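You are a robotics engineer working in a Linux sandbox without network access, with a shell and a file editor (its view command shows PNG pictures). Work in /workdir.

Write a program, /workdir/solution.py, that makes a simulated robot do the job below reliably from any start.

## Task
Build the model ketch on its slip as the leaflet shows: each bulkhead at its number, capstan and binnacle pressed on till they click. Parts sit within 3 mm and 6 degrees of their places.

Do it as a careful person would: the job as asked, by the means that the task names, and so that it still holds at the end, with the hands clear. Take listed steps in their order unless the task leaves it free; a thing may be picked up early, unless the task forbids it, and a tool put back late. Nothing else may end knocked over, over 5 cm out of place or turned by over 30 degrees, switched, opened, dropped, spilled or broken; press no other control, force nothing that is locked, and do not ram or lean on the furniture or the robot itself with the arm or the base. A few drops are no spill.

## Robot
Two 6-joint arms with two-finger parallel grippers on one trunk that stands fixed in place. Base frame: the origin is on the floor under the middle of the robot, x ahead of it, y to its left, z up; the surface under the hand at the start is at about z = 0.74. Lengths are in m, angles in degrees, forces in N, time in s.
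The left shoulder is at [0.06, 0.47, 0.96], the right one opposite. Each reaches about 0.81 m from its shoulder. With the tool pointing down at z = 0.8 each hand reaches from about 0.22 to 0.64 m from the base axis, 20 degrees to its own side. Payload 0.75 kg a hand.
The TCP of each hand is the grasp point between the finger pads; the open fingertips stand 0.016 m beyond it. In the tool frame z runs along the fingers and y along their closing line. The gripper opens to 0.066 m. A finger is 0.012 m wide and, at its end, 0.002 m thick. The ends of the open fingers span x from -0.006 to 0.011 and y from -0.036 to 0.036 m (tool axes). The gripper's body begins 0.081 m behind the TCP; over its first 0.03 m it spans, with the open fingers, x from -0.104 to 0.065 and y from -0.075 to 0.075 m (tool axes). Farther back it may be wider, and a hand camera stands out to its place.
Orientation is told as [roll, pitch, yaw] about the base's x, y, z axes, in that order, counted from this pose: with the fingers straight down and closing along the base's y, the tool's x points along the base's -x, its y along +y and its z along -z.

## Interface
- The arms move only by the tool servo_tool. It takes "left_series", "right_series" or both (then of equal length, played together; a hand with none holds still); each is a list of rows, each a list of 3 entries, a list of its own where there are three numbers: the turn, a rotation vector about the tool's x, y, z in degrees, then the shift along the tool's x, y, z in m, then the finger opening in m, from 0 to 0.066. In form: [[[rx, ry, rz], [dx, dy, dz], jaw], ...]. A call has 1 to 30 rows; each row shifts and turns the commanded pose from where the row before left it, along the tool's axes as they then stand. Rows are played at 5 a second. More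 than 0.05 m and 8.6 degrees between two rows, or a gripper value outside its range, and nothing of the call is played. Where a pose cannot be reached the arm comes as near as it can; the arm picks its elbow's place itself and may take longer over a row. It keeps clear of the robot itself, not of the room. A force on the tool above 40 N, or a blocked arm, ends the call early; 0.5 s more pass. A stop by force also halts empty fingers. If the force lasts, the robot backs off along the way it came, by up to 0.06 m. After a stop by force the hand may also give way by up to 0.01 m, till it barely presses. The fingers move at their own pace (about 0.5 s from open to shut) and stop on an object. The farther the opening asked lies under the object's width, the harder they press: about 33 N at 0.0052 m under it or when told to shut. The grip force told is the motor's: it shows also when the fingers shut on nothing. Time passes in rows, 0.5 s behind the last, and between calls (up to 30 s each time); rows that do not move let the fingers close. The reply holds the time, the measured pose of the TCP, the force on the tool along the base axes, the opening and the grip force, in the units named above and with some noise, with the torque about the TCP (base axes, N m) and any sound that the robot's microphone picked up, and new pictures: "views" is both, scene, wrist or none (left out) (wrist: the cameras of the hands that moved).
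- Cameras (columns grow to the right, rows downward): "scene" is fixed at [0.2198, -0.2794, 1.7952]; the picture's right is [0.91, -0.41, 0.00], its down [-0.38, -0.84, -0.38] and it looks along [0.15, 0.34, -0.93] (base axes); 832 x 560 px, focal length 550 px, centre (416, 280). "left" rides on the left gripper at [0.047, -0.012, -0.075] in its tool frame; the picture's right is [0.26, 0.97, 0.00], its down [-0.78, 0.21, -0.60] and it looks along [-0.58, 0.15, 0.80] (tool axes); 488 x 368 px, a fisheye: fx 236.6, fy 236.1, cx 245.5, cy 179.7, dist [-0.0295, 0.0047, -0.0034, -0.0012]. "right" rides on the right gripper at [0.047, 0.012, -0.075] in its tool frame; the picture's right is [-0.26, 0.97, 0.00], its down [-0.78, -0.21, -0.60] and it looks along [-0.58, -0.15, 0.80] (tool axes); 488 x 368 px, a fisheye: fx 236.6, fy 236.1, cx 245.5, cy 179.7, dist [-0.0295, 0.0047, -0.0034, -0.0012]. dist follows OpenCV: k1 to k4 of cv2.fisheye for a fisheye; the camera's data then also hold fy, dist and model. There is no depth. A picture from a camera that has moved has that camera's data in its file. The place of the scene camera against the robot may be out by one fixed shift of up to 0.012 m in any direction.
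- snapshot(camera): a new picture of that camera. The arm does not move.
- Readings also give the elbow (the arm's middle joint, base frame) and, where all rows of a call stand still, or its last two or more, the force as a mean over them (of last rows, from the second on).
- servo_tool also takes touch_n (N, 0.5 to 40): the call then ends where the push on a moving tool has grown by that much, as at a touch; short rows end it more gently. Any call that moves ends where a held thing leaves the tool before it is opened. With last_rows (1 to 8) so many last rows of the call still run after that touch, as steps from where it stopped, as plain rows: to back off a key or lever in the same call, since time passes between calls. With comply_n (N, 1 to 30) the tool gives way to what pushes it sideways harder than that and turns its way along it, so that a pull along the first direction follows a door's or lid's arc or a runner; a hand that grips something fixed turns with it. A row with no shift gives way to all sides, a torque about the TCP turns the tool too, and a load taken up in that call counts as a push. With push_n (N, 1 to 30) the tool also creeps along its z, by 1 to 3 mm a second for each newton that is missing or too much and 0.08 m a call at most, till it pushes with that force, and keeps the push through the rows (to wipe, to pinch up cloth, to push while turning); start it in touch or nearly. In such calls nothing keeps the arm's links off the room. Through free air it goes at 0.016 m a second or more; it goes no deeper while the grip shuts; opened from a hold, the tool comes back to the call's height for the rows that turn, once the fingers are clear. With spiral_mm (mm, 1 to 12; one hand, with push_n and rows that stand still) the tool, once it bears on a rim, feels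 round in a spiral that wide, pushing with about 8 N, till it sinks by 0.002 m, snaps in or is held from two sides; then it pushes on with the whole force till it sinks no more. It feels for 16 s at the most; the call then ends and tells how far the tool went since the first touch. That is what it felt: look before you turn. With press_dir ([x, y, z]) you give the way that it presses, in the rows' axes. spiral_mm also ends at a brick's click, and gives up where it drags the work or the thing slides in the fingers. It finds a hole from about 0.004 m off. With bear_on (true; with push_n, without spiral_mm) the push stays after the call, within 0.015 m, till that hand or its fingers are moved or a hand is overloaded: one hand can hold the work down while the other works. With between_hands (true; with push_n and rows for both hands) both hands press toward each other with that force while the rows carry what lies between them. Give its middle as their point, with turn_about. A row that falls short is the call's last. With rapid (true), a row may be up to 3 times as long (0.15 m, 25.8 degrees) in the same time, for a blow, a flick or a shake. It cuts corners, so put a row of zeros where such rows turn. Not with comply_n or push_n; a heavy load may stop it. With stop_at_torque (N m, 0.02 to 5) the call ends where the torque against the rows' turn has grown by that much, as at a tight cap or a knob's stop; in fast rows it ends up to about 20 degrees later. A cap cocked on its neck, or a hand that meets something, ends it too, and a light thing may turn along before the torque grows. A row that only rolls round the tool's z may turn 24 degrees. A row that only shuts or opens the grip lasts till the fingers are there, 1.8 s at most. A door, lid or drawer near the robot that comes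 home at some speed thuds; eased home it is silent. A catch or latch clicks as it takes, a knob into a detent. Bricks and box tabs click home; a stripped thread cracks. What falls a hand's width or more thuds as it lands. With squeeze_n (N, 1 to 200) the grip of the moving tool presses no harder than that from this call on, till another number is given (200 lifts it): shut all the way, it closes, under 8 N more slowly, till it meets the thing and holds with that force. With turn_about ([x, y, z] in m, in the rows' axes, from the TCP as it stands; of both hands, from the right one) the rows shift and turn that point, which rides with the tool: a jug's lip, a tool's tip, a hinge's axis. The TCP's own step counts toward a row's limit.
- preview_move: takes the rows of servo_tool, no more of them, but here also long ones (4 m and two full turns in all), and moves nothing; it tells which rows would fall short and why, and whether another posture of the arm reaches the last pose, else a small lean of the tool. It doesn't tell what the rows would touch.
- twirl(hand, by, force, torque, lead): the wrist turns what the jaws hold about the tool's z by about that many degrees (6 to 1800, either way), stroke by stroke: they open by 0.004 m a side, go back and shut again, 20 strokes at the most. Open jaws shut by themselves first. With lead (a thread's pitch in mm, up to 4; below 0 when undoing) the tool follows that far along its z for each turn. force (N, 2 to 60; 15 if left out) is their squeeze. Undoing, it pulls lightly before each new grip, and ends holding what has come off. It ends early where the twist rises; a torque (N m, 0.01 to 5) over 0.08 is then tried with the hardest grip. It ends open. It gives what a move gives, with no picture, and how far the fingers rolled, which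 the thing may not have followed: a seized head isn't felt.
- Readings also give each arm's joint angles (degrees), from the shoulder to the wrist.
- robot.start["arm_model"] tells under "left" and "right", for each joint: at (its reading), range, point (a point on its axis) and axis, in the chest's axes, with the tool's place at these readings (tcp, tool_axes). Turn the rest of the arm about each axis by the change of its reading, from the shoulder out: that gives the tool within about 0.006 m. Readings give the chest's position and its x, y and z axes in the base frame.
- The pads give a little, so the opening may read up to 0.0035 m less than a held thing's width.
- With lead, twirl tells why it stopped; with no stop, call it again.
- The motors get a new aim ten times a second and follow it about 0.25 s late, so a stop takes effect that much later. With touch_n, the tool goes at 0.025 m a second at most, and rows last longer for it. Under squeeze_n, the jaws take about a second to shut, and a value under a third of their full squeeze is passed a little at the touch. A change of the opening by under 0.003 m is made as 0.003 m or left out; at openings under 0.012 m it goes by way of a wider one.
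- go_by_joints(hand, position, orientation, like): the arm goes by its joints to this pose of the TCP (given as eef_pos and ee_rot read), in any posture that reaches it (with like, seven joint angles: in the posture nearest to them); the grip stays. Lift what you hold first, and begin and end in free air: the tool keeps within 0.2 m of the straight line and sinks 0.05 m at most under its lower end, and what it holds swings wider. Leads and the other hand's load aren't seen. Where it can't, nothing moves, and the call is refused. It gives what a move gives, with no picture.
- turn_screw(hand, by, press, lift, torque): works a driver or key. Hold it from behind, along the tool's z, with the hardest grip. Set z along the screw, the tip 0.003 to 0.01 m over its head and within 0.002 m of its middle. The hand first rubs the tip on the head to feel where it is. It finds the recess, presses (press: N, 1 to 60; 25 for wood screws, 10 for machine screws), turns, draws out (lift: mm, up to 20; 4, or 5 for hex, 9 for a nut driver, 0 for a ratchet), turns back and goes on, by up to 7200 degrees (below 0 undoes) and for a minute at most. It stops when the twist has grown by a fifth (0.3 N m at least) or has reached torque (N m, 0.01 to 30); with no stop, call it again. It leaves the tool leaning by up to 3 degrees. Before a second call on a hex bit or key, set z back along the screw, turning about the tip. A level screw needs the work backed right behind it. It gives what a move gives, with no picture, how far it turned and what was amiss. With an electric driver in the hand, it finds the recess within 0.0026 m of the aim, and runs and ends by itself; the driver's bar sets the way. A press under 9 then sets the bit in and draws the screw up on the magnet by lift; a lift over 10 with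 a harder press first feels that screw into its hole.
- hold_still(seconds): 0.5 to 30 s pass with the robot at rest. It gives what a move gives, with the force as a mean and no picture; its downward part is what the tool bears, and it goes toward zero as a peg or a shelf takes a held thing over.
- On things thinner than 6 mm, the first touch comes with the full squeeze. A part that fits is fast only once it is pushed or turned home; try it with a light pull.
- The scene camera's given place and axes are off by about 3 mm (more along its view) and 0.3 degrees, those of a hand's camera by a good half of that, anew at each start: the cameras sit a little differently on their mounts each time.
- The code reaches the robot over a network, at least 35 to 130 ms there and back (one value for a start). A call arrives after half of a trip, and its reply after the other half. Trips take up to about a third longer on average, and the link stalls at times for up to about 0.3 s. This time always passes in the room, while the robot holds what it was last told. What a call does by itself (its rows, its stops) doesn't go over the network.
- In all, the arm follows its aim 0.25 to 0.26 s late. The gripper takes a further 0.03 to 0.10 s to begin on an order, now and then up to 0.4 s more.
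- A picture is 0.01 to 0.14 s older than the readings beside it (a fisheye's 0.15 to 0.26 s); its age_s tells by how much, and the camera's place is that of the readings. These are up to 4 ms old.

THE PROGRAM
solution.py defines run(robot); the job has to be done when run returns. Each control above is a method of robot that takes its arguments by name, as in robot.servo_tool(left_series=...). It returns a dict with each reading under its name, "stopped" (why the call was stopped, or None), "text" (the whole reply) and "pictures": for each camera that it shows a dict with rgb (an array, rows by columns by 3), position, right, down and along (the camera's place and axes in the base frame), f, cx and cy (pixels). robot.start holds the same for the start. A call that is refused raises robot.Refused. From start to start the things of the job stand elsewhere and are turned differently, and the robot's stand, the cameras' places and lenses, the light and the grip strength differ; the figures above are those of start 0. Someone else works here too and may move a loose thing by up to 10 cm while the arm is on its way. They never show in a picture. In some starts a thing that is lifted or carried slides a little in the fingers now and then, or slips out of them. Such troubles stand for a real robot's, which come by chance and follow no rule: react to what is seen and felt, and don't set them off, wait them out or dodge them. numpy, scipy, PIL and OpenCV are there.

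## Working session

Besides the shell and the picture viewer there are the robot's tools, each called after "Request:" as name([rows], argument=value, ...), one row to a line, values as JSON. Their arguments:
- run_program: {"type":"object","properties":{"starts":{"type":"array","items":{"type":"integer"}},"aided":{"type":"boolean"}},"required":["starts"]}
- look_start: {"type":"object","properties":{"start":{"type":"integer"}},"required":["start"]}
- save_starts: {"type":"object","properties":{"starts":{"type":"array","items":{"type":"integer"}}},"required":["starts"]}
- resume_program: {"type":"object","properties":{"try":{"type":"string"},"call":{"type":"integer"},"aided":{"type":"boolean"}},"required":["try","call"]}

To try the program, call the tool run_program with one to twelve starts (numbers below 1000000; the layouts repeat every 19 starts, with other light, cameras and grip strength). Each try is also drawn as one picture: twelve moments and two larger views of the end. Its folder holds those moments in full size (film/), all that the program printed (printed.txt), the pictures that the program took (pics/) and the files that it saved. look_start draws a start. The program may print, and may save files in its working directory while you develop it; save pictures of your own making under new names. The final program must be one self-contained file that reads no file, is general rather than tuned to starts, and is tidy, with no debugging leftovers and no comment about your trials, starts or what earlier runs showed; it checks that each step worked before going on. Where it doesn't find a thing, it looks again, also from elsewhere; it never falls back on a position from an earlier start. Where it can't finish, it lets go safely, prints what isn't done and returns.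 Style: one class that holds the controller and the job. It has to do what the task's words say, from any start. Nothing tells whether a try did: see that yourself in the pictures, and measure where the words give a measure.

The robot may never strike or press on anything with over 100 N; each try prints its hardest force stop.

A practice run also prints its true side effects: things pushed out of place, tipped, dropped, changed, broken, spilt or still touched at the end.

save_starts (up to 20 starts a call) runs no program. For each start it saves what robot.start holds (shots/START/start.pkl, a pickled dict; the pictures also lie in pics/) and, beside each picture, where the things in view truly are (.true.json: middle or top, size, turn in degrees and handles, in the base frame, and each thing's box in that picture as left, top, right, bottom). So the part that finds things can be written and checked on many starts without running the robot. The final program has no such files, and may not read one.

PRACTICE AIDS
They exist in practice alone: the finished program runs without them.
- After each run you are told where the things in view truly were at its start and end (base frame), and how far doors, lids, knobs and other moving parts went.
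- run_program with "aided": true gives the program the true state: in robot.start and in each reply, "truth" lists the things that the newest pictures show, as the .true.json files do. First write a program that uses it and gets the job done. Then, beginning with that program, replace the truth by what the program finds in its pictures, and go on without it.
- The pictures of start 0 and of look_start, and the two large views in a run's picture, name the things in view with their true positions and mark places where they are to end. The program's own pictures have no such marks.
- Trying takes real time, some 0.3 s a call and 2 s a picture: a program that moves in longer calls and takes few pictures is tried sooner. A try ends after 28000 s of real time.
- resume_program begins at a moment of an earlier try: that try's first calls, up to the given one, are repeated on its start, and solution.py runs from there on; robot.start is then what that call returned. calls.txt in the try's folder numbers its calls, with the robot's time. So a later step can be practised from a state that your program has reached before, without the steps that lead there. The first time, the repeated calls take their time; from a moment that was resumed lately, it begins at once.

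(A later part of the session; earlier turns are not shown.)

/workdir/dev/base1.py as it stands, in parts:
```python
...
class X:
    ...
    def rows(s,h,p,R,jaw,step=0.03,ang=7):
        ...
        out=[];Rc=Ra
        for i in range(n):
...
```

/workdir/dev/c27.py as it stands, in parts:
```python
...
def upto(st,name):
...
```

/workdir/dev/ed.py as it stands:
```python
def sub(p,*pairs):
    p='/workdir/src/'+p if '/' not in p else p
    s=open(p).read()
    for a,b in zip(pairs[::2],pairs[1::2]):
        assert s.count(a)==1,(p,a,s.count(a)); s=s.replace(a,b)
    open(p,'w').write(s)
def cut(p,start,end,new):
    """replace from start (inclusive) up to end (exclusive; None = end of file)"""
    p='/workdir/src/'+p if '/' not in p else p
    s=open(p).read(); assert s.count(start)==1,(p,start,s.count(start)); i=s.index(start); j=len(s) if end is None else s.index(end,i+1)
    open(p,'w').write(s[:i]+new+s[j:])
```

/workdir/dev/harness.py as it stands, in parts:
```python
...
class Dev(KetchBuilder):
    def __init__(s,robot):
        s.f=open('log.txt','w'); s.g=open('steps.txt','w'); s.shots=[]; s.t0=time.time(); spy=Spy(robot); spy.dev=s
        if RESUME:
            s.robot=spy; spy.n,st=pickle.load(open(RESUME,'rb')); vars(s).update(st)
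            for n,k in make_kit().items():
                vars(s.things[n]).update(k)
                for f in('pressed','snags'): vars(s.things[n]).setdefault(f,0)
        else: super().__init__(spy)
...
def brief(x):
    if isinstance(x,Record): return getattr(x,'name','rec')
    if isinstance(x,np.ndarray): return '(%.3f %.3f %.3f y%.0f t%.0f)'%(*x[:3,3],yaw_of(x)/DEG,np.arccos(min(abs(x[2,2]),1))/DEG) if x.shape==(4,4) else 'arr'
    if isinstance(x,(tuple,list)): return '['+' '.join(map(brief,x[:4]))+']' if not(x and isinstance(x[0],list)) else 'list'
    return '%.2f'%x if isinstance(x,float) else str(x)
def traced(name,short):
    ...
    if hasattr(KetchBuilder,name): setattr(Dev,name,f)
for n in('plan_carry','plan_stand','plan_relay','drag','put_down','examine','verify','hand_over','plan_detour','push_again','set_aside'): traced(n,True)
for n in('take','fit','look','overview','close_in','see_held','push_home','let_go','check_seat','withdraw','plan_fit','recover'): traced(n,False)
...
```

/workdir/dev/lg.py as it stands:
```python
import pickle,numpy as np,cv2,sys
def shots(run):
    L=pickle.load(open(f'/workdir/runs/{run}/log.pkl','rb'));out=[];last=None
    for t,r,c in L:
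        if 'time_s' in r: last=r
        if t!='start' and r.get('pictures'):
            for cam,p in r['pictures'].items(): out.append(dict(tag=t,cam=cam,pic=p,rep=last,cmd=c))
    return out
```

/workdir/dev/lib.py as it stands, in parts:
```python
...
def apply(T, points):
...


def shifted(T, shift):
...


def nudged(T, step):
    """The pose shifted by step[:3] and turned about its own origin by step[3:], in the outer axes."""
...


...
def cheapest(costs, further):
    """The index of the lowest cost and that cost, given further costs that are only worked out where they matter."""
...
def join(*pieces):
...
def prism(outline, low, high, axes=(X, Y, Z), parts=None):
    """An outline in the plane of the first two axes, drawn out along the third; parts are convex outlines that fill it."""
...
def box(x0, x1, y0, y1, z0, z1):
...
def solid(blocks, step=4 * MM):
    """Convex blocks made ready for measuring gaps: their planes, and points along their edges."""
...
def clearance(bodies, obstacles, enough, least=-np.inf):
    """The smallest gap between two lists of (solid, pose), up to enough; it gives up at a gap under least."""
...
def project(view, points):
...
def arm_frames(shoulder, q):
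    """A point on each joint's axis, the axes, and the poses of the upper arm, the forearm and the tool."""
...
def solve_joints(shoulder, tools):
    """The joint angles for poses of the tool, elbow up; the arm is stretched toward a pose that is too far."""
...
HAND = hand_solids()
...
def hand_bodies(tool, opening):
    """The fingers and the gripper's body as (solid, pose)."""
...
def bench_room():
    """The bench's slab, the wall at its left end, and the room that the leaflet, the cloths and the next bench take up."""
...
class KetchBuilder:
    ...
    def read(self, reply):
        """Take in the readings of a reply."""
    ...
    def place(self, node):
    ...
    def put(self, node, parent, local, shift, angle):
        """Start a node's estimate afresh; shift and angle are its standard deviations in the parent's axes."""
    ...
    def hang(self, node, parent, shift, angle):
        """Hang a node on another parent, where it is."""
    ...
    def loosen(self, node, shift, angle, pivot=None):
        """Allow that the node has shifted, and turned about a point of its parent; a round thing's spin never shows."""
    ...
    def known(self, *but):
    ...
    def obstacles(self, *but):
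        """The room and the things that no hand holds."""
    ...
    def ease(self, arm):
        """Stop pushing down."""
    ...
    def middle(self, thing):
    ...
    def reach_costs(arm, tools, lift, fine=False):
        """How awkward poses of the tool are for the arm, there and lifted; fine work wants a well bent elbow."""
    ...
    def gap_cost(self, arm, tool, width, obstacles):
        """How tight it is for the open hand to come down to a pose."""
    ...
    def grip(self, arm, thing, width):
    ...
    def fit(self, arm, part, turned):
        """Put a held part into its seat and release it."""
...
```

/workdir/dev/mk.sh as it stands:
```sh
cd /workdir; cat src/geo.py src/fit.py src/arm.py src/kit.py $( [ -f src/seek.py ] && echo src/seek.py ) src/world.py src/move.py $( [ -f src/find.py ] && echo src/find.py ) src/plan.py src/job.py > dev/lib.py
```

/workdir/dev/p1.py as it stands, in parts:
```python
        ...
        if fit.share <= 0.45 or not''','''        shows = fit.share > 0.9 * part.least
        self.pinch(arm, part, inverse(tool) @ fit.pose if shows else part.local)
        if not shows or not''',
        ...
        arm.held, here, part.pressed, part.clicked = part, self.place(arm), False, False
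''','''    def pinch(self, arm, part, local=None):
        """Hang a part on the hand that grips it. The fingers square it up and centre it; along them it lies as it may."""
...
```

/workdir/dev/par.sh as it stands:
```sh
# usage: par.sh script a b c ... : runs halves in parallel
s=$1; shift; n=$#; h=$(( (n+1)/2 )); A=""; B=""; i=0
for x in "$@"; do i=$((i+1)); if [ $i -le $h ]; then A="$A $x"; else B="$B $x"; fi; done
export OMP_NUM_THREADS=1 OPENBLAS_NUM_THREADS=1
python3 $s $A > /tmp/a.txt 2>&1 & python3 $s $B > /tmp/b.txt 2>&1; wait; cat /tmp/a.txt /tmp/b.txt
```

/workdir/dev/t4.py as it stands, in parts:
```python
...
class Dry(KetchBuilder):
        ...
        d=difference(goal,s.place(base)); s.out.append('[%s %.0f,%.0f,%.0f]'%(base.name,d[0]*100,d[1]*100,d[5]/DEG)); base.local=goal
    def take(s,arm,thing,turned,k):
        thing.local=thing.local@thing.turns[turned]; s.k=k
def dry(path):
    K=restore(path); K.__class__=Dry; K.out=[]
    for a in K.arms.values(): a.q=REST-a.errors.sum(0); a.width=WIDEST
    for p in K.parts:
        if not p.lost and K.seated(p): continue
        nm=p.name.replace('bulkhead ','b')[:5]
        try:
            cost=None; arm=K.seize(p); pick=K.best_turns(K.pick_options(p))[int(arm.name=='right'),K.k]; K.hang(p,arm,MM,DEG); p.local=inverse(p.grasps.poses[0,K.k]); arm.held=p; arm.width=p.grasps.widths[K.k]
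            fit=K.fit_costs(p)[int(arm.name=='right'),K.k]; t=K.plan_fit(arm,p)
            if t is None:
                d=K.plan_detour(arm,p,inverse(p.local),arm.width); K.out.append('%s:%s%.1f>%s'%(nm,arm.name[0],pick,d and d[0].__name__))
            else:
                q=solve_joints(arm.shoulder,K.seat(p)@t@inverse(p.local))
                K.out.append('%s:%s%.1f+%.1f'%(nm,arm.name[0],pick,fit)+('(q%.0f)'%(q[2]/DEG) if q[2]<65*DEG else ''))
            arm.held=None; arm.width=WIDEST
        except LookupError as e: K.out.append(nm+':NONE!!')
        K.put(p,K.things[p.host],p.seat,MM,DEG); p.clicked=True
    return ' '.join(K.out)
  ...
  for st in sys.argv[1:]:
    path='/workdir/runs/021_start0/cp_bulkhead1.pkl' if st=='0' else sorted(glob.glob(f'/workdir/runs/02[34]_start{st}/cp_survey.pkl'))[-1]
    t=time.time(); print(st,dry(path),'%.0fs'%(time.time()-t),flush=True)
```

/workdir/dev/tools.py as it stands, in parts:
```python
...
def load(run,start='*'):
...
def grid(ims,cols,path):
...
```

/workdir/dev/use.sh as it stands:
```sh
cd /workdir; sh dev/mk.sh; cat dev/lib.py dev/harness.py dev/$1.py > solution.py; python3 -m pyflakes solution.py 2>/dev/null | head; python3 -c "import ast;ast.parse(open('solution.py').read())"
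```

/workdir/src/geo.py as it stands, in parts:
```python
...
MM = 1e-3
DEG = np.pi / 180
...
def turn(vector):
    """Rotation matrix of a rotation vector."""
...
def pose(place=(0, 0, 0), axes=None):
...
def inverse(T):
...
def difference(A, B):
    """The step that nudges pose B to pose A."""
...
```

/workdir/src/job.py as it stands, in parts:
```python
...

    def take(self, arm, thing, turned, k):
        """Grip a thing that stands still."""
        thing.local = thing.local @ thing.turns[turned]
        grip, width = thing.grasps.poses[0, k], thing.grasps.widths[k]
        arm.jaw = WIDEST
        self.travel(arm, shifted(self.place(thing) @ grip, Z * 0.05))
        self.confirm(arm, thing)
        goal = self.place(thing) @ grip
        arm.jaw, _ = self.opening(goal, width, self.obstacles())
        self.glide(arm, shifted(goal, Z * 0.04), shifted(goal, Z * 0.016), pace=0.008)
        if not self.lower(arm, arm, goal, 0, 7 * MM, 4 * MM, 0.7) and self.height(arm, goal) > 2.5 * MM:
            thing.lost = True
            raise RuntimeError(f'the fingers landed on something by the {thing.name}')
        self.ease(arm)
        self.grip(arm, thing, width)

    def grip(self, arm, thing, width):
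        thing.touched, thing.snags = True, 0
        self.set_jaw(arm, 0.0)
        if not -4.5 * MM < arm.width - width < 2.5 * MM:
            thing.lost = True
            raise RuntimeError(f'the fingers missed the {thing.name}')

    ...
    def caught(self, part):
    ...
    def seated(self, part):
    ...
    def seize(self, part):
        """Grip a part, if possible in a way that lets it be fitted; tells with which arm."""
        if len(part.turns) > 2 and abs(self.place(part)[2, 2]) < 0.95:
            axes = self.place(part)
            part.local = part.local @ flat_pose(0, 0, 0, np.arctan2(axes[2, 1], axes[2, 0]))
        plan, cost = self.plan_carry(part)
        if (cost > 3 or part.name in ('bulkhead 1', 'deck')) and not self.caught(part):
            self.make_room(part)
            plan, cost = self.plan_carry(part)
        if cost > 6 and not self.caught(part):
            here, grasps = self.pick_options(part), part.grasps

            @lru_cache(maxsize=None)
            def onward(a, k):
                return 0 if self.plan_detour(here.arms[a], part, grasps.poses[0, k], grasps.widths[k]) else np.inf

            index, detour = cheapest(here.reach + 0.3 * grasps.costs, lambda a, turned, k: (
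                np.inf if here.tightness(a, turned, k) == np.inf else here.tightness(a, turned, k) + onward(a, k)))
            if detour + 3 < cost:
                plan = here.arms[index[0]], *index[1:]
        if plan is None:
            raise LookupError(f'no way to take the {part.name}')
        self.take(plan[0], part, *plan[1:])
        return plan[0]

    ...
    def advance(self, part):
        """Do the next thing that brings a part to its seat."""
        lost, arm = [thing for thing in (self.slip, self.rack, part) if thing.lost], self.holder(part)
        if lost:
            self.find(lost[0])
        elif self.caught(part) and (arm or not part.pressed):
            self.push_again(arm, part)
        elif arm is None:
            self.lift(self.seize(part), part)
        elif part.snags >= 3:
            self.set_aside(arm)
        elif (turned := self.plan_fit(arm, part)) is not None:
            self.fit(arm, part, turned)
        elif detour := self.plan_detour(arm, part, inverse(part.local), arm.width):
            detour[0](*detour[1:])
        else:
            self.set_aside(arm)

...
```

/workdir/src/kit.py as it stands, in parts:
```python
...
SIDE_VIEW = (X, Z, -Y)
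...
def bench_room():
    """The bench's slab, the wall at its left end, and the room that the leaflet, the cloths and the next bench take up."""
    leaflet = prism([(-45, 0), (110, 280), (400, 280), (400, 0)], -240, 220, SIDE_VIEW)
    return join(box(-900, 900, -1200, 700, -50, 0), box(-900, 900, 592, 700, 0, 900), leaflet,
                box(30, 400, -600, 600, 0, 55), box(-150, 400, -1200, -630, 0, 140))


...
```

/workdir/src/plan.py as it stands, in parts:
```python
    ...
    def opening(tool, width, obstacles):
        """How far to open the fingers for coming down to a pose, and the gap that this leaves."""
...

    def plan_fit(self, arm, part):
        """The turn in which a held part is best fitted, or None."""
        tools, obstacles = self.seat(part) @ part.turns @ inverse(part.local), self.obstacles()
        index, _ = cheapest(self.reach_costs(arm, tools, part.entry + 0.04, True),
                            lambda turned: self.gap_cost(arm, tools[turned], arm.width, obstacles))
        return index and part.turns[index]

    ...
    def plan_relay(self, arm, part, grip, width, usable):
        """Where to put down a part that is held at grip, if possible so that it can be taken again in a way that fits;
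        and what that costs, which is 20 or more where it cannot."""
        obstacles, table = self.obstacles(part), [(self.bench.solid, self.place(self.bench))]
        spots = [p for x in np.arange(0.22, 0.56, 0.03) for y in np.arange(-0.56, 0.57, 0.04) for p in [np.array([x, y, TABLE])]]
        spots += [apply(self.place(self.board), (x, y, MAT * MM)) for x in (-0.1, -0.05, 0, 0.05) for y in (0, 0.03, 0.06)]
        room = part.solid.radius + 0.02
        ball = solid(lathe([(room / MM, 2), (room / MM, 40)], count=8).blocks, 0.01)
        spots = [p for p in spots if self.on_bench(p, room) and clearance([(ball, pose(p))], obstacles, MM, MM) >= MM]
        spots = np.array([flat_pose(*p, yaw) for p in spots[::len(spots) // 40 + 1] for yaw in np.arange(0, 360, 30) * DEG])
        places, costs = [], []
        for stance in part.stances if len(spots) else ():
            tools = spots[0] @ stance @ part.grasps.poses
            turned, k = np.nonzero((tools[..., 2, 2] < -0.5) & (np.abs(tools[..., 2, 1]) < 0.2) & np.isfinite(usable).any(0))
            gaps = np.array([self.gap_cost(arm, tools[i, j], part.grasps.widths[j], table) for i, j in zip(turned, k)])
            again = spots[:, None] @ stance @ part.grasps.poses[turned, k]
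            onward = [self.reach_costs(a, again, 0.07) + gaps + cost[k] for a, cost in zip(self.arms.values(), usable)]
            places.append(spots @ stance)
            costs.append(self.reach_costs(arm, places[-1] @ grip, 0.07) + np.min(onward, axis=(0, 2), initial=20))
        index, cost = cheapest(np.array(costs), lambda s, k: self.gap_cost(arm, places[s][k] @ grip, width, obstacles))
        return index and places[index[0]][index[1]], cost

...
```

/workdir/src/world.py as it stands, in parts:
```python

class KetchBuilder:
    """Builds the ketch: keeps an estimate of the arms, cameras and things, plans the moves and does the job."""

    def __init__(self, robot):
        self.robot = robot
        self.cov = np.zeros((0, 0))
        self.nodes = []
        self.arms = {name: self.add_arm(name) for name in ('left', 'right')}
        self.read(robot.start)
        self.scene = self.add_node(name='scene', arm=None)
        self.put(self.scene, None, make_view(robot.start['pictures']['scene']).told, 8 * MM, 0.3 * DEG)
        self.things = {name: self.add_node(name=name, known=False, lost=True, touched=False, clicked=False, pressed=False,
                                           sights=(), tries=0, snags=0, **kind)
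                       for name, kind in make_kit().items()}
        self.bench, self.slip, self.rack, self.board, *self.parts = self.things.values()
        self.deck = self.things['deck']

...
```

```bash
cd /workdir/dev; python3 - <<'E'
s=open('p1.py').read()
i=s.index("'''    def pinch(self, arm, part, local=None):")
s=s[:i]+"""'''    def pinch(self, arm, part):
        \"\"\"Hang a part on the hand that grips it. The fingers square it up and centre it; along them it lies as it may.\"\"\"
        slide = inverse(self.place(arm) @ PADS) @ self.place(part) @ part.grip @ PADS
        slide = pose(slide[:3, 3] * (1, 0, 1), turn(Y * difference(slide, np.eye(4))[4]))
        self.put(part, arm, PADS @ slide @ inverse(part.grip @ PADS), *IN_HAND)
        arm.held = part

    def lift(self, arm, part):
        self.pinch(arm, part)
        here, part.pressed, part.clicked = self.place(arm), False, False
''',
'''        self.ease(arm)
        self.grip(arm, thing, width)
''','''        self.ease(arm)
        self.grip(arm, thing, grip, width)
''','''    def grip(self, arm, thing, width):
        thing.touched, thing.snags = True, 0''','''    def grip(self, arm, thing, grip, width):
        thing.touched, thing.snags, thing.grip = True, 0, grip''',
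'''        self.grip(taker, part, width)
        self.hang(part, taker, 2 * MM, 4 * DEG)
        giver.held, taker.held = None, part
''','''        self.grip(taker, part, grip, width)
        self.pinch(taker, part)
        self.loosen(part, MM, 2 * DEG, PADS[:3, 3])
        giver.held = None
''','''            self.hang(part, arm, MM, DEG)
            arm.held, part.pressed = part, True
''','''            self.pinch(arm, part)
            part.pressed = True
''','(0.4 * DEG, 2.5 * DEG, 0.4 * DEG), Z * 0.01)','(0.3 * DEG, 2 * DEG, 0.3 * DEG), PADS[:3, 3])',
'''            if np.linalg.norm(error[:2]) < 1.3 * MM and np.linalg.norm(error[3:]) < 1.5 * DEG and''',
'''            if np.linalg.norm(error[:2]) < (0.9 + 0.4 * attempt) * MM and np.linalg.norm(error[3:]) < 1.5 * DEG and''')
sub('arm.py','FINGERS_DOWN = ','PADS = pose(Z * 0.01)\\nIN_HAND = (1.3 * MM, 0.8 * MM, 1.3 * MM), (DEG, 2 * DEG, 1.5 * DEG), PADS[:3, 3]\\nFINGERS_DOWN = ')
sub('seek.py','tool @ pose((x, 0, z + 0.01), turn(Y * angle)) @ pose(-Z * 0.01) @ grip','tool @ PADS @ pose((x, 0, z), turn(Y * angle)) @ inverse(PADS) @ grip')
"""
s=s.replace("self.pinch(arm, part, inverse(tool) @ fit.pose if shows else part.local)","self.put(part, arm, inverse(tool) @ fit.pose if shows else part.local, *IN_HAND)")
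open('p1.py','w').write(s)
E
PYTHONPATH=. python3 p1.py; cd ..; sh dev/mk.sh; grep -n "def swing" -A8 src/geo.py src/fit.py; grep -n "def difference" -A4 src/geo.py; cd dev; cat > c32.py <<'E'
from c27 import *
for a in sys.argv[1:]:
  st,name=a.split(':'); K,p=upto(int(st),name); arm=K.arms['right']; at=K.place(p); t0=time.time()
  ang=[(r,y) for r in(0,-18,18,-35,35) for y in(0,-20,20,-40,40)]
  sk=np.array([PADS@pose((0,0,0),turn(np.array([r,0,y])*DEG))@inverse(PADS) for r,y in ang])
  TT=at@p.grasps.poses[:,:,None]@sk; R=K.reach_costs(arm,TT,.07)+np.where(TT[...,2,2]<-.3,0,np.inf)+np.linalg.norm(ang,axis=1)/15+.3*p.grasps.costs[:,None]
  obs=K.obstacles(p)+[(p.solid,at)]; print(a,np.isfinite(R).sum()); n=0
  for j,f in enumerate(np.argsort(R,axis=None)[:np.isfinite(R).sum()]):
    t,k,s=np.unravel_index(f,R.shape); c=K.gap_cost(arm,TT[t,k,s],p.grasps.widths[k]+.002*(s>0),obs)
    if np.isfinite(c):
        print('  #%d t%d k%d tilt %.0f w%.0f'%(j,t,k,np.degrees(np.arccos(-p.grasps.poses[0,k,2,2])),p.grasps.widths[k]/MM),ang[s],'R %.1f gap %.1f'%(R[t,k,s],c),'%.0fs'%(time.time()-t0)); n+=1
        if n>5: break
E
sh par.sh c32.py 0:dinghy 4:binnacle 2:binnacle 18:binnacle
```

```text
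src/fit.py:94:def swing(T, pivot, shift, angle):
src/fit.py-95-    """The spread of a pose that may shift and may turn about a pivot; the columns are steps for nudged()."""
src/fit.py-96-    arm = T[:3, 3] - pivot
src/fit.py-97-    columns = [np.r_[s * axis, 0, 0, 0] for s, axis in zip(np.broadcast_to(shift, 3), (X, Y, Z)) if s]
src/fit.py-98-    columns += [np.r_[np.cross(axis, arm), axis] * a for a, axis in zip(np.broadcast_to(angle, 3), (X, Y, Z)) if a]
src/fit.py-99-    return np.array(columns).T
src/fit.py-100-
src/fit.py-101-
src/fit.py-102-def match_shape(view, shape, T, spread, others=()):
62:def difference(A, B):
63-    """The step that nudges pose B to pose A."""
64-    return np.r_[A[:3, 3] - B[:3, 3], turn_of(A[:3, :3] @ B[:3, :3].T)]
65-
66-
0:dinghy 598
  #576 t1 k68 tilt 60 w48 (-35, 20) R 5.5 gap 2.2 1s
  #577 t1 k71 tilt 60 w48 (35, 20) R 5.5 gap 2.2 1s
4:binnacle 6783
  #460 t8 k69 tilt 110 w18 (0, 0) R 1.9 gap 2.2 0s
  #461 t8 k71 tilt 110 w18 (0, 0) R 1.9 gap 1.6 0s
  #3566 t7 k71 tilt 110 w18 (18, 20) R 3.6 gap 2.0 2s
  #3600 t15 k83 tilt 90 w32 (18, -40) R 3.7 gap 1.9 2s
  #3621 t0 k91 tilt 90 w32 (18, -40) R 3.7 gap 2.3 2s
  #3739 t14 k87 tilt 90 w32 (18, -40) R 3.7 gap 2.4 3s
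2:binnacle 7221
  #314 t1 k81 tilt 90 w32 (0, -20) R 1.8 gap 2.3 0s
  #357 t2 k89 tilt 90 w32 (0, -20) R 1.8 gap 2.0 0s
18:binnacle 6222
```

```bash
cd /workdir/dev; cat > p1.py <<'E'
from ed import *
sub('job.py','0.15 * shift * (thing is not root), 0.15 * angle * (thing is not root))','0.15 * shift, 0.15 * angle)')
E
PYTHONPATH=. python3 p1.py; sh mk.sh 2>/dev/null || (cd ..; sh dev/mk.sh); cat > c28.py <<'E'
from c27 import *
for a in sys.argv[1:]:
  st,name=a.split(':'); K,p=upto(int(st),name); arm=K.arms['right']; at=K.place(p); print(a,'z',at[:3,2].round(2),at[:3,3].round(3),'on board',(apply(inverse(K.place(K.board)),K.middle(p))/MM).round())
  names=[t.name for t in K.known(p)]+['stand']; obs=K.obstacles(p)+[(p.solid,at)]; names.append('self'); rows=[]
  TT=at@p.grasps.poses; R=K.reach_costs(arm,TT,.07)
  for t,k in zip(*np.nonzero(np.isfinite(R)&(TT[...,2,2]<-.2))):
    T=TT[t,k]; fa=[(HAND[3],arm_frames(arm.shoulder,solve_joints(arm.shoulder,T)).forearm)]
    g={n:min(clearance(hand_bodies(shifted(T,Z*h),p.grasps.widths[k]+.008),[o],.004) for h in(0,.015,.03,.045)) for o,n in zip(obs,names) if np.linalg.norm(o[1][:2,3]-T[:2,3])<.3 or n=='bench'}
    g['fore']=clearance(fa,obs,.02)-.009
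    rows.append((min(g.values()),'%d/%d tilt %.0f w%.0f r%.1f down%.0f'%(t,k,np.degrees(np.arccos(-p.grasps.poses[0,k,2,2])),p.grasps.widths[k]/MM,R[t,k],np.degrees(np.arccos(-T[2,2]))),{n:float(round(x/MM,1)) for n,x in g.items() if x<.003}))
  for r in sorted(rows,key=lambda r:-r[0])[:6]: print('  ',*r[1:])
E
sh par.sh c28.py 2:binnacle 18:binnacle
```

```text
2:binnacle z [ 0.97 -0.26  0.01] [ 0.503 -0.408  0.749] on board [  63. -123.   10.]
   0/87 tilt 90 w32 r0.1 down25 {'bench': 2.8, 'board': 1.9, 'short mast': 0.5}
   0/85 tilt 90 w32 r0.1 down25 {'board': 0.5}
   1/81 tilt 90 w32 r0.1 down23 {'board': 0.2}
   2/89 tilt 90 w32 r0.1 down20 {'board': -0.1}
   0/86 tilt 90 w32 r0.1 down25 {'bench': 0.5, 'board': 0.7, 'short mast': -0.2}
   9/73 tilt 85 w18 r0.1 down23 {'bench': -0.5, 'board': 2.5, 'self': 2.6}
18:binnacle z [-0.55 -0.83  0.01] [ 0.597 -0.316  0.75 ] on board [196. -70.  10.]
   15/85 tilt 90 w32 r0.5 down3 {'bench': -1.0, 'tall mast': -1.0, 'fore': 1.3}
   0/81 tilt 90 w32 r0.6 down1 {'bench': -1.7}
   15/84 tilt 90 w32 r0.5 down3 {'bench': -2.3, 'tall mast': -1.0, 'fore': -0.7}
   1/89 tilt 90 w32 r0.7 down3 {'bench': -2.5}
   0/44 tilt 90 w18 r0.5 down1 {'bench': -2.1, 'tall mast': -2.8, 'fore': 0.9}
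   0/29 tilt 52 w18 r0.3 down37 {'bench': 2.7, 'board': -2.5, 'tall mast': -2.9}
```

```bash
cd /workdir/dev; python3 - <<'E'
from tools import *
import glob
ims=[]
for st in(18,0,5,15):
    V=load(25 if st==-1 else 24 if st else 21,st); v=[x for x in V if x.cam=='scene'][0]; B=[x for x in V if hasattr(x,'poses')][-1].poses['bench']
    xs,ys=np.meshgrid(np.arange(.3,-.3,-.002),np.arange(.62,-.62,-.002),indexing='ij'); P=apply(B,np.c_[xs.ravel(),ys.ravel(),np.full(xs.size,.01)])
    px=project(v,P).reshape(*xs.shape,2).astype(np.float32); im=cv2.remap(v.rgb[:,:,::-1],px[...,0],px[...,1],1).copy()
    for x,c in((.03,(0,0,255)),(.08,(255,0,0))): cv2.line(im,(0,int((.3-x)/.002)),(620,int((.3-x)/.002)),c,1)
    ims.append(im)
grid(ims,2,'/workdir/v/a.png')
E
```

```text
(no output)
```

View /workdir/v/a.png

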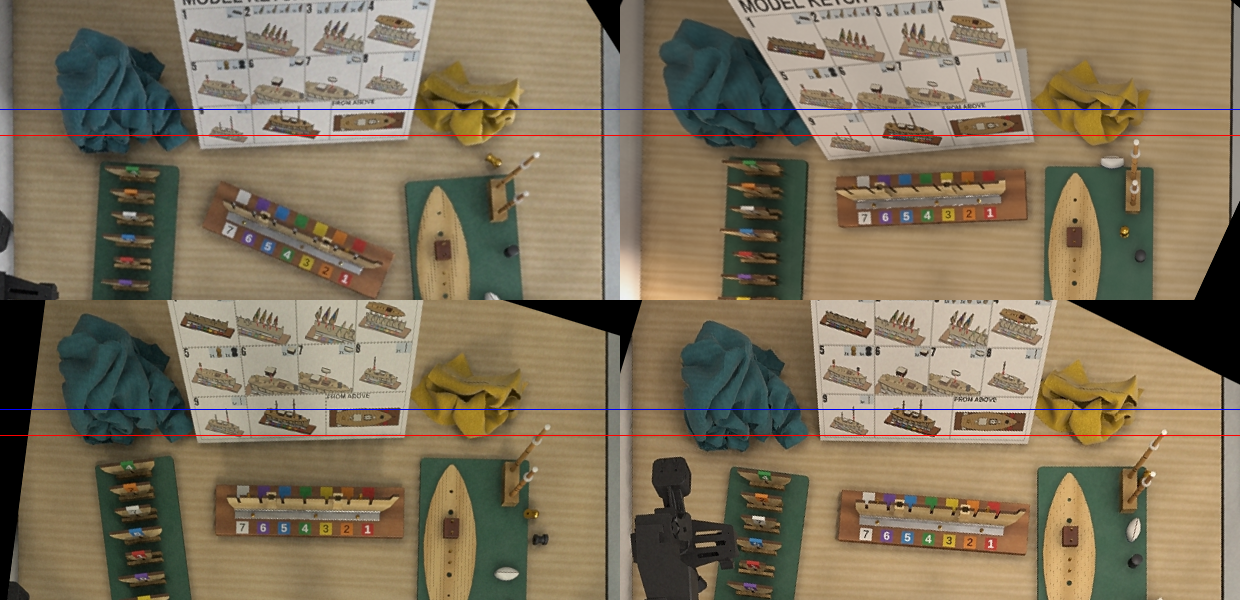

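```bash
cd /workdir/dev; python3 - <<'E'
from c27 import *
K,p=upto(18,'binnacle'); T=K.place(p)@p.grasps.poses[0,81]; B=K.place(K.bench); print(B[:3,3],apply(inverse(B),T[:3,3]))
for i,b in enumerate(bench_room().blocks):
    print(i,[round(clearance([h],[(solid([b]),B)],.01)/MM,1) for h in hand_bodies(T,.04)])
E
```

```text
[0.598 0.04  0.74 ] [-0.009 -0.37   0.023]
0 [np.float64(5.1), np.float64(5.7), 10.0]
1 [10.0, 10.0, 10.0]
2 [10.0, 10.0, 10.0]
3 [np.float64(-1.7), 10.0, 10.0]
4 [10.0, 10.0, 10.0]
```

```bash
cd /workdir/dev; cat > p1.py <<'E'
from ed import *
sub('kit.py','''    return join(box(-900, 900, -1200, 700, -50, 0), box(-900, 900, 592, 700, 0, 900), leaflet,
                box(30, 400, -600, 600, 0, 55), box''','''    cloths = prism([(20, 0), (75, 55), (400, 55), (400, 0)], -600, 600, SIDE_VIEW)
    return join(box(-900, 900, -1200, 700, -50, 0), box(-900, 900, 592, 700, 0, 900), leaflet, cloths, box''')
sub('plan.py','''    def plan_fit(self''','''    def plan_pick(self, part):
        """The arm, turn and grasp that get hold of a part, if need be askew by a pose of the tool; and what that costs."""
        random = np.random.default_rng(part.picks)
        steps = random.uniform(-1, 1, (80, 6)) * (3 * MM, 0, 3 * MM, 35 * DEG, 8 * DEG, 48 * DEG) * np.linspace(0, 1, 80)[:, None] ** 0.3
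        skews = np.array([PADS @ nudged(np.eye(4), step) @ inverse(PADS) for step in steps])
        arms, at = list(self.arms.values()), self.place(part)
        tools, obstacles = at @ part.grasps.poses, self.obstacles(part) + [(part.solid, at)]
        turned, k = np.nonzero((tools[..., 2, 2] < -0.3) & (np.abs(tools[..., 2, 1]) < 0.6))
        tools = tools[turned, k][:, None] @ skews
        costs = 0.3 * part.grasps.costs[k][:, None] + 1.5 * steps.any(1) + np.linalg.norm(steps * (300, 0, 300, 6, 4, 4), axis=1)
        index, cost = cheapest(np.array([self.reach_costs(arm, tools, 0.07) for arm in arms]) + costs,
                               lambda a, g, s: self.gap_cost(arms[a], tools[g, s], part.grasps.widths[k[g]], obstacles))
        return index and (arms[index[0]], turned[index[1]], k[index[1]], skews[index[2]]), cost

    def plan_fit(self''',
'''        for stance in part.stances if len(spots) else ():''','''        for stance in [stance for stance in part.stances if len(spots) and (stance @ np.r_[part.solid.centre, 1])[2] < 0.02]:''')
cut('job.py','''        if cost > 6 and not self.caught(part):''','''        if plan is None:
            raise LookupError(f'no way to take''','''        if cost > 6 and not self.caught(part):
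            pick, pick_cost = self.plan_pick(part)
            plan = pick if pick_cost + 3 < cost else plan
''')
sub('job.py','''    def take(self, arm, thing, turned, k):
        """Grip a thing that stands still."""''','''    def take(self, arm, thing, turned, k, skew=np.eye(4)):
        """Grip a thing that stands still. One that is gripped askew is only good for putting down in a better place."""''',
'''shifted(self.place(thing) @ grip, Z * 0.05))''','''shifted(self.place(thing) @ grip @ skew, Z * 0.05))''',
'''        goal = self.place(thing) @ grip
        arm.jaw, _ = self.opening(goal, width, self.obstacles())''','''        goal, askew = self.place(thing) @ grip @ skew, skew[1, 1] < 0.98
        arm.jaw, _ = self.opening(goal, width, self.obstacles())
        thing.picks += 1''',
'''        self.grip(arm, thing, grip, width)
''','''        self.grip(arm, thing, grip, width, 0.012 * askew)
        thing.snags = SNAGS * askew
''','''    def grip(self, arm, thing, grip, width):
        thing.touched, thing.snags, thing.grip = True, 0, grip''','''    def grip(self, arm, thing, grip, width, doubt=0):
        thing.touched, thing.grip = True, grip''',
'''-4.5 * MM < arm.width - width < 2.5 * MM:''','''-4.5 * MM - doubt < arm.width - width < 2.5 * MM + doubt:''',
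'part.snags >= 3','part.snags >= SNAGS')
sub('world.py','tries=0, snags=0,','tries=0, picks=0, snags=0,','''

class KetchBuilder:''','''

SNAGS = 4


class KetchBuilder:''')
sub('/workdir/dev/tools.py',"for f in('pressed','snags')","for f in('pressed','snags','picks')")
sub('/workdir/dev/harness.py',"for f in('pressed','snags')","for f in('pressed','snags','picks')","'plan_carry','plan_stand'","'plan_carry','plan_pick','plan_stand'",
"    return '%.2f'%x if isinstance(x,float) else str(x)","    return '%.2f'%x if isinstance(x,float) else 'fn' if callable(x) else str(x)")
sub('/workdir/dev/t4.py',"def take(s,arm,thing,turned,k):","def take(s,arm,thing,turned,k,skew=np.eye(4)):\n        if skew[1,1]<1: s.out.append('SKEW%s'%(difference(skew,np.eye(4))[3:]/DEG).round())",
"        if not p.lost and K.seated(p): continue","        if p.name[:4]=='bulk': K.put(p,K.things[p.host],p.seat,MM,DEG)\n        if not p.lost and K.seated(p): continue",
"glob.glob(f'/workdir/runs/02[34]_start{st}","glob.glob(f'/workdir/runs/02[345]_start{st}")
sub('/workdir/dev/c26.py',"02[34]_start","02[345]_start")
E
PYTHONPATH=. python3 p1.py; (cd ..; sh dev/mk.sh); sh par.sh t4.py 0 2 4 18
```

```text
0 [slip -15,-4,45] deck:r0.9+1.8(q64) capst:r0.2+0.7 binna:r0.2+1.0 cabin:r0.1+1.4 SKEW[33. -4. 30.] dingh:rinf>None short:r0.1+1.2 tall :r0.2+1.1 36s
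2 [slip -18,-4,-15] deck:r0.6+1.0 capst:r0.5+1.7 SKEW[ 3. -2.  9.] binna:rinf>hand_over cabin:r0.1+0.5 dingh:r1.6+0.8 short:r0.1+0.7 tall :r0.3+0.9 48s
4 [slip -24,0,15] deck:r0.3+0.9 capst:r0.1+0.3 binna:r2.9>hand_over cabin:r0.4+1.1 dingh:r0.2+0.7 short:r0.2+1.0 tall :r0.1+0.8 49s
18 [slip -3,-12,-60] deck:r0.3+0.7 capst:r0.1+0.3 binna:r0.8>hand_over cabin:r0.2+0.8 dingh:r0.2+0.6 short:r0.1+1.0 tall :r0.1+0.7 44s
```

```bash
cd /workdir; sh dev/use.sh m8; cat > dev/lg.sh <<'E'
# compact log: lg.sh run start...
r=$1; shift
for s in "$@"; do echo "== $s"; grep -v "checkpoint\|found \(bench\|slip\|rack\|board\)\|plan_carry\|plan_relay\|plan_detour\|plan_stand\|^\[[0-9]*\] verify\|^  \|^$" /workdir/runs/${r}_start$s/log.txt | sed -n '/SURVEY\|Traceback/,$p' | sed "s/  */ /g; s/\[ /[/g; s/RuntimeError//; s/bulkhead /b/g; s/REPLY servo_tool None//; s/\[array.*//; s/ cpu.*//" | cut -c1-110 | awk '/feel True/{next} /MOUNTED/{sub(/\] \[.*\] sim/,"] ")} {printf "%s | ", $0} END{print ""}'; done
E
```

```text
(no output)
```

Request:
run_program(starts=[0,2,4,18,10], aided=true)

```text
start 0: the program ran to its end; ended at 641 s after 299 calls; force stops 0; side effects: none; picture: runs/027_start0/film.png
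truly, at the start (base frame, m): keel building slip middle [0.552, 0.097, 0.791], turned -87.0 degrees; bulkhead middle [0.426, 0.439, 0.773], turned -2.0 degrees; bulkhead middle [0.558, 0.435, 0.773], turned -2.0 degrees; bulkhead middle [0.338, 0.442, 0.773], turned -2.0 degrees; bulkhead middle [0.602, 0.433, 0.773], turned -2.0 degrees; bulkhead middle [0.47, 0.438, 0.773], turned -2.0 degrees; bulkhead middle [0.382, 0.44, 0.773], turned -2.0 degrees; bulkhead middle [0.514, 0.436, 0.773], turned -2.0 degrees; ship deck middle [0.453, -0.192, 0.76], turned 0.0 degrees; ship cabin middle [0.274, -0.288, 0.758], turned -47.0 degrees; dinghy middle [0.629, -0.266, 0.753], turned -90.0 degrees; short mast middle [0.54, -0.308, 0.816], turned -90.0 degrees; tall mast middle [0.59, -0.308, 0.841], turned -90.0 degrees; capstan middle [0.437, -0.324, 0.761], turned -90.0 degrees; binnacle middle [0.485, -0.292, 0.764], turned -90.0 degrees; bulkhead board middle [0.47, 0.438, 0.75], turned -92.0 degrees
truly, at the end (base frame, m): keel building slip middle [0.403, 0.061, 0.791], turned -43.0 degrees; bulkhead middle [0.426, 0.439, 0.773], turned -2.0 degrees; bulkhead middle [0.558, 0.435, 0.773], turned -2.0 degrees; bulkhead middle [0.338, 0.442, 0.773], turned -2.0 degrees; bulkhead middle [0.602, 0.433, 0.773], turned -2.0 degrees; bulkhead middle [0.47, 0.438, 0.773], turned -2.0 degrees; bulkhead middle [0.382, 0.44, 0.773], turned -2.0 degrees; bulkhead middle [0.514, 0.436, 0.773], turned -2.0 degrees; ship deck middle [0.402, 0.063, 0.838], turned -43.0 degrees; ship cabin middle [0.376, 0.087, 0.843], turned 137.0 degrees; dinghy middle [0.65, -0.287, 0.748], turned -38.0 degrees; short mast middle [0.54, -0.308, 0.816], turned -90.0 degrees; tall mast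 middle [0.592, -0.312, 0.841], turned -91.0 degrees; capstan middle [0.473, -0.004, 0.843], turned 157.0 degrees; binnacle middle [0.32, 0.139, 0.846], turned -10.0 degrees; bulkhead board middle [0.47, 0.438, 0.75], turned -92.0 degrees

start 2: the program ran to its end; ended at 931 s after 538 calls; force stops 0; side effects: ship main is still touched; picture: runs/027_start2/film.png
truly, at the start (base frame, m): keel building slip middle [0.475, 0.065, 0.791], turned 102.0 degrees; bulkhead middle [0.41, 0.365, 0.773], turned -2.0 degrees; bulkhead middle [0.542, 0.36, 0.773], turned -2.0 degrees; bulkhead middle [0.322, 0.369, 0.773], turned -2.0 degrees; bulkhead middle [0.586, 0.358, 0.773], turned -2.0 degrees; bulkhead middle [0.454, 0.364, 0.773], turned -2.0 degrees; bulkhead middle [0.366, 0.367, 0.773], turned -2.0 degrees; bulkhead middle [0.498, 0.362, 0.773], turned -2.0 degrees; ship deck middle [0.453, -0.242, 0.76], turned 0.0 degrees; ship cabin middle [0.385, -0.372, 0.761], turned -160.0 degrees; dinghy middle [0.31, -0.41, 0.753], turned -167.0 degrees; short mast middle [0.54, -0.358, 0.816], turned -90.0 degrees; tall mast middle [0.59, -0.358, 0.841], turned -90.0 degrees; capstan middle [0.452, -0.433, 0.751], turned -5.0 degrees; binnacle middle [0.516, -0.413, 0.749], turned -15.0 degrees; ship fittings board middle [0.455, -0.29, 0.755], turned -90.0 degrees
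truly, at the end (base frame, m): keel building slip middle [0.296, 0.023, 0.791], turned 88.0 degrees; bulkhead middle [0.41, 0.365, 0.773], turned -2.0 degrees; bulkhead middle [0.542, 0.36, 0.773], turned -2.0 degrees; bulkhead middle [0.322, 0.369, 0.773], turned -2.0 degrees; bulkhead middle [0.586, 0.358, 0.773], turned -2.0 degrees; bulkhead middle [0.454, 0.364, 0.773], turned -2.0 degrees; bulkhead middle [0.366, 0.367, 0.773], turned -2.0 degrees; bulkhead middle [0.498, 0.362, 0.773], turned -2.0 degrees; ship deck middle [0.296, 0.02, 0.838], turned 88.0 degrees; ship cabin middle [0.294, -0.014, 0.843], turned 88.0 degrees; dinghy middle [0.297, 0.041, 0.851], turned 86.0 degrees; short mast middle [0.293, -0.049, 0.864], turned 43.0 degrees; tall mast middle [0.327, -0.47, 1.021], turned 26.0 degrees; capstan middle [0.3, 0.119, 0.843], turned -91.0 degrees; binnacle middle [0.292, -0.091, 0.846], turned -69.0 degrees; bulkhead board middle [0.454, 0.364, 0.75], turned -92.0 degrees

start 4: the program ran to its end; ended at 755 s after 421 calls; force stops 0; side effects: none; picture: runs/027_start4/film.png
truly, at the start (base frame, m): keel building slip middle [0.561, 0.032, 0.791], turned -88.0 degrees; bulkhead middle [0.416, 0.413, 0.773], turned -4.0 degrees; bulkhead middle [0.548, 0.404, 0.773], turned -4.0 degrees; bulkhead middle [0.328, 0.419, 0.773], turned -4.0 degrees; bulkhead middle [0.591, 0.401, 0.773], turned -4.0 degrees; bulkhead middle [0.46, 0.41, 0.773], turned -4.0 degrees; bulkhead middle [0.372, 0.416, 0.773], turned -4.0 degrees; bulkhead middle [0.504, 0.407, 0.773], turned -4.0 degrees; ship deck middle [0.453, -0.242, 0.76], turned 0.0 degrees; ship cabin middle [0.274, -0.334, 0.758], turned 80.0 degrees;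 dinghy middle [0.387, -0.356, 0.756], turned -90.0 degrees; short mast middle [0.54, -0.358, 0.816], turned -90.0 degrees; tall mast middle [0.59, -0.358, 0.841], turned -90.0 degrees; capstan middle [0.479, -0.372, 0.761], turned -132.0 degrees; binnacle middle [0.578, -0.414, 0.749], turned 141.0 degrees; ship fittings board middle [0.455, -0.29, 0.755], turned -90.0 degrees
truly, at the end (base frame, m): keel building slip middle [0.326, 0.035, 0.791], turned -73.0 degrees; bulkhead middle [0.416, 0.413, 0.773], turned -4.0 degrees; bulkhead middle [0.548, 0.404, 0.773], turned -4.0 degrees; bulkhead middle [0.328, 0.419, 0.773], turned -4.0 degrees; bulkhead middle [0.591, 0.401, 0.773], turned -4.0 degrees; bulkhead middle [0.46, 0.41, 0.773], turned -4.0 degrees; bulkhead middle [0.372, 0.416, 0.773], turned -4.0 degrees; bulkhead middle [0.504, 0.407, 0.773], turned -4.0 degrees; ship deck middle [0.326, 0.038, 0.838], turned -73.0 degrees; ship cabin middle [0.315, 0.071, 0.843], turned -72.0 degrees; dinghy middle [0.332, 0.018, 0.851], turned 107.0 degrees; short mast middle [0.305, 0.104, 0.864], turned -56.0 degrees; tall mast middle [0.342, -0.016, 0.889], turned -146.0 degrees; capstan middle [0.355, -0.056, 0.843], turned 40.0 degrees; binnacle middle [0.292, 0.144, 0.846], turned -50.0 degrees; bulkhead board middle [0.46, 0.41, 0.75], turned -94.0 degrees

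start 18: the program ran to its end; ended at 390 s after 197 calls; force stops 0; side effects: ship binnacle is still touched; picture: runs/027_start18/film.png
truly, at the start (base frame, m): keel building slip middle [0.422, 0.064, 0.791], turned -113.0 degrees; bulkhead middle [0.377, 0.398, 0.773], turned -4.0 degrees; bulkhead middle [0.509, 0.389, 0.773], turned -4.0 degrees; bulkhead middle [0.289, 0.404, 0.773], turned -4.0 degrees; bulkhead middle [0.553, 0.386, 0.773], turned -4.0 degrees; bulkhead middle [0.421, 0.395, 0.773], turned -4.0 degrees; bulkhead middle [0.333, 0.401, 0.773], turned -4.0 degrees; bulkhead middle [0.465, 0.392, 0.773], turned -4.0 degrees; ship deck middle [0.378, -0.227, 0.76], turned 4.0 degrees; ship cabin middle [0.259, -0.391, 0.761], turned -82.0 degrees; dinghy middle [0.294, -0.328, 0.756], turned -144.0 degrees; short mast middle [0.473, -0.336, 0.816], turned -86.0 degrees; tall mast middle [0.523, -0.333, 0.841], turned -86.0 degrees; capstan middle [0.396, -0.362, 0.761], turned -173.0 degrees; binnacle middle [0.581, -0.333, 0.749], turned -124.0 degrees; ship fittings board middle [0.383, -0.274, 0.755], turned -86.0 degrees
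truly, at the end (base frame, m): keel building slip middle [0.396, -0.057, 0.791], turned -172.0 degrees; bulkhead middle [0.377, 0.398, 0.773], turned -4.0 degrees; bulkhead middle [0.509, 0.389, 0.773], turned -4.0 degrees; bulkhead middle [0.289, 0.404, 0.773], turned -4.0 degrees; bulkhead middle [0.553, 0.386, 0.773], turned -4.0 degrees; bulkhead middle [0.421, 0.395, 0.773], turned -4.0 degrees; bulkhead middle [0.333, 0.401, 0.773], turned -4.0 degrees; bulkhead middle [0.465, 0.392, 0.773], turned -4.0 degrees; ship deck middle [0.398, -0.057, 0.838], turned -172.0 degrees; ship cabin middle [0.259, -0.391, 0.761], turned -82.0 degrees; dinghy middle [0.294, -0.328, 0.756], turned -144.0 degrees; short mast middle [0.473, -0.336, 0.816], turned -86.0 degrees; tall mast middle [0.523, -0.333, 0.841], turned -86.0 degrees; capstan middle [0.301, -0.071, 0.843], turned -130.0 degrees; binnacle middle [0.581, -0.334, 0.82], turned 52.0 degrees; yellow cloth middle [0.688, -0.29, 0.766], its own corners [[0.665, -0.29, 0.741], [0.721, -0.392, 0.756], [0.751, -0.207, 0.76], [0.705, -0.152, 0.74]], 21% lying open

start 10: the program ran to its end; ended at 670 s after 365 calls; force stops 0; side effects: none; picture: runs/027_start10/film.png
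truly, at the start (base frame, m): keel building slip middle [0.539, 0.085, 0.791], turned -81.0 degrees; bulkhead middle [0.489, 0.427, 0.773], turned 2.0 degrees; bulkhead middle [0.621, 0.432, 0.773], turned 2.0 degrees; bulkhead middle [0.401, 0.423, 0.773], turned 2.0 degrees; bulkhead middle [0.665, 0.434, 0.773], turned 2.0 degrees; bulkhead middle [0.533, 0.429, 0.773], turned 2.0 degrees; bulkhead middle [0.445, 0.425, 0.773], turned 2.0 degrees; bulkhead middle [0.577, 0.43, 0.773], turned 2.0 degrees; ship deck middle [0.505, -0.213, 0.76], turned 4.0 degrees; ship cabin middle [0.367, -0.357, 0.761], turned 77.0 degrees; dinghy middle [0.557, -0.359, 0.756], turned 120.0 degrees; short mast middle [0.6, -0.323, 0.816], turned -86.0 degrees; tall mast middle [0.65, -0.319, 0.841], turned -86.0 degrees; capstan middle [0.451, -0.338, 0.761], turned 138.0 degrees; binnacle middle [0.494, -0.342, 0.757], turned -34.0 degrees; ship fittings board middle [0.511, -0.261, 0.755], turned -86.0 degrees
truly, at the end (base frame, m): keel building slip middle [0.362, 0.048, 0.791], turned -81.0 degrees; bulkhead middle [0.489, 0.427, 0.773], turned 2.0 degrees; bulkhead middle [0.621, 0.432, 0.773], turned 2.0 degrees; bulkhead middle [0.401, 0.423, 0.773], turned 2.0 degrees; bulkhead middle [0.665, 0.434, 0.773], turned 2.0 degrees; bulkhead middle [0.533, 0.429, 0.773], turned 2.0 degrees; bulkhead middle [0.445, 0.425, 0.773], turned 2.0 degrees; bulkhead middle [0.577, 0.43, 0.773], turned 2.0 degrees; ship deck middle [0.361, 0.05, 0.838], turned -81.0 degrees; ship cabin middle [0.356, 0.085, 0.843], turned -81.0 degrees; dinghy middle [0.365, 0.029, 0.851], turned 99.0 degrees; short mast middle [0.351, 0.118, 0.864], turned 45.0 degrees; tall mast middle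 [0.369, -0.006, 0.889], turned -30.0 degrees; capstan middle [0.376, -0.047, 0.843], turned -11.0 degrees; binnacle middle [0.344, 0.16, 0.846], turned 46.0 degrees; bulkhead board middle [0.533, 0.429, 0.75], turned -88.0 degrees
```

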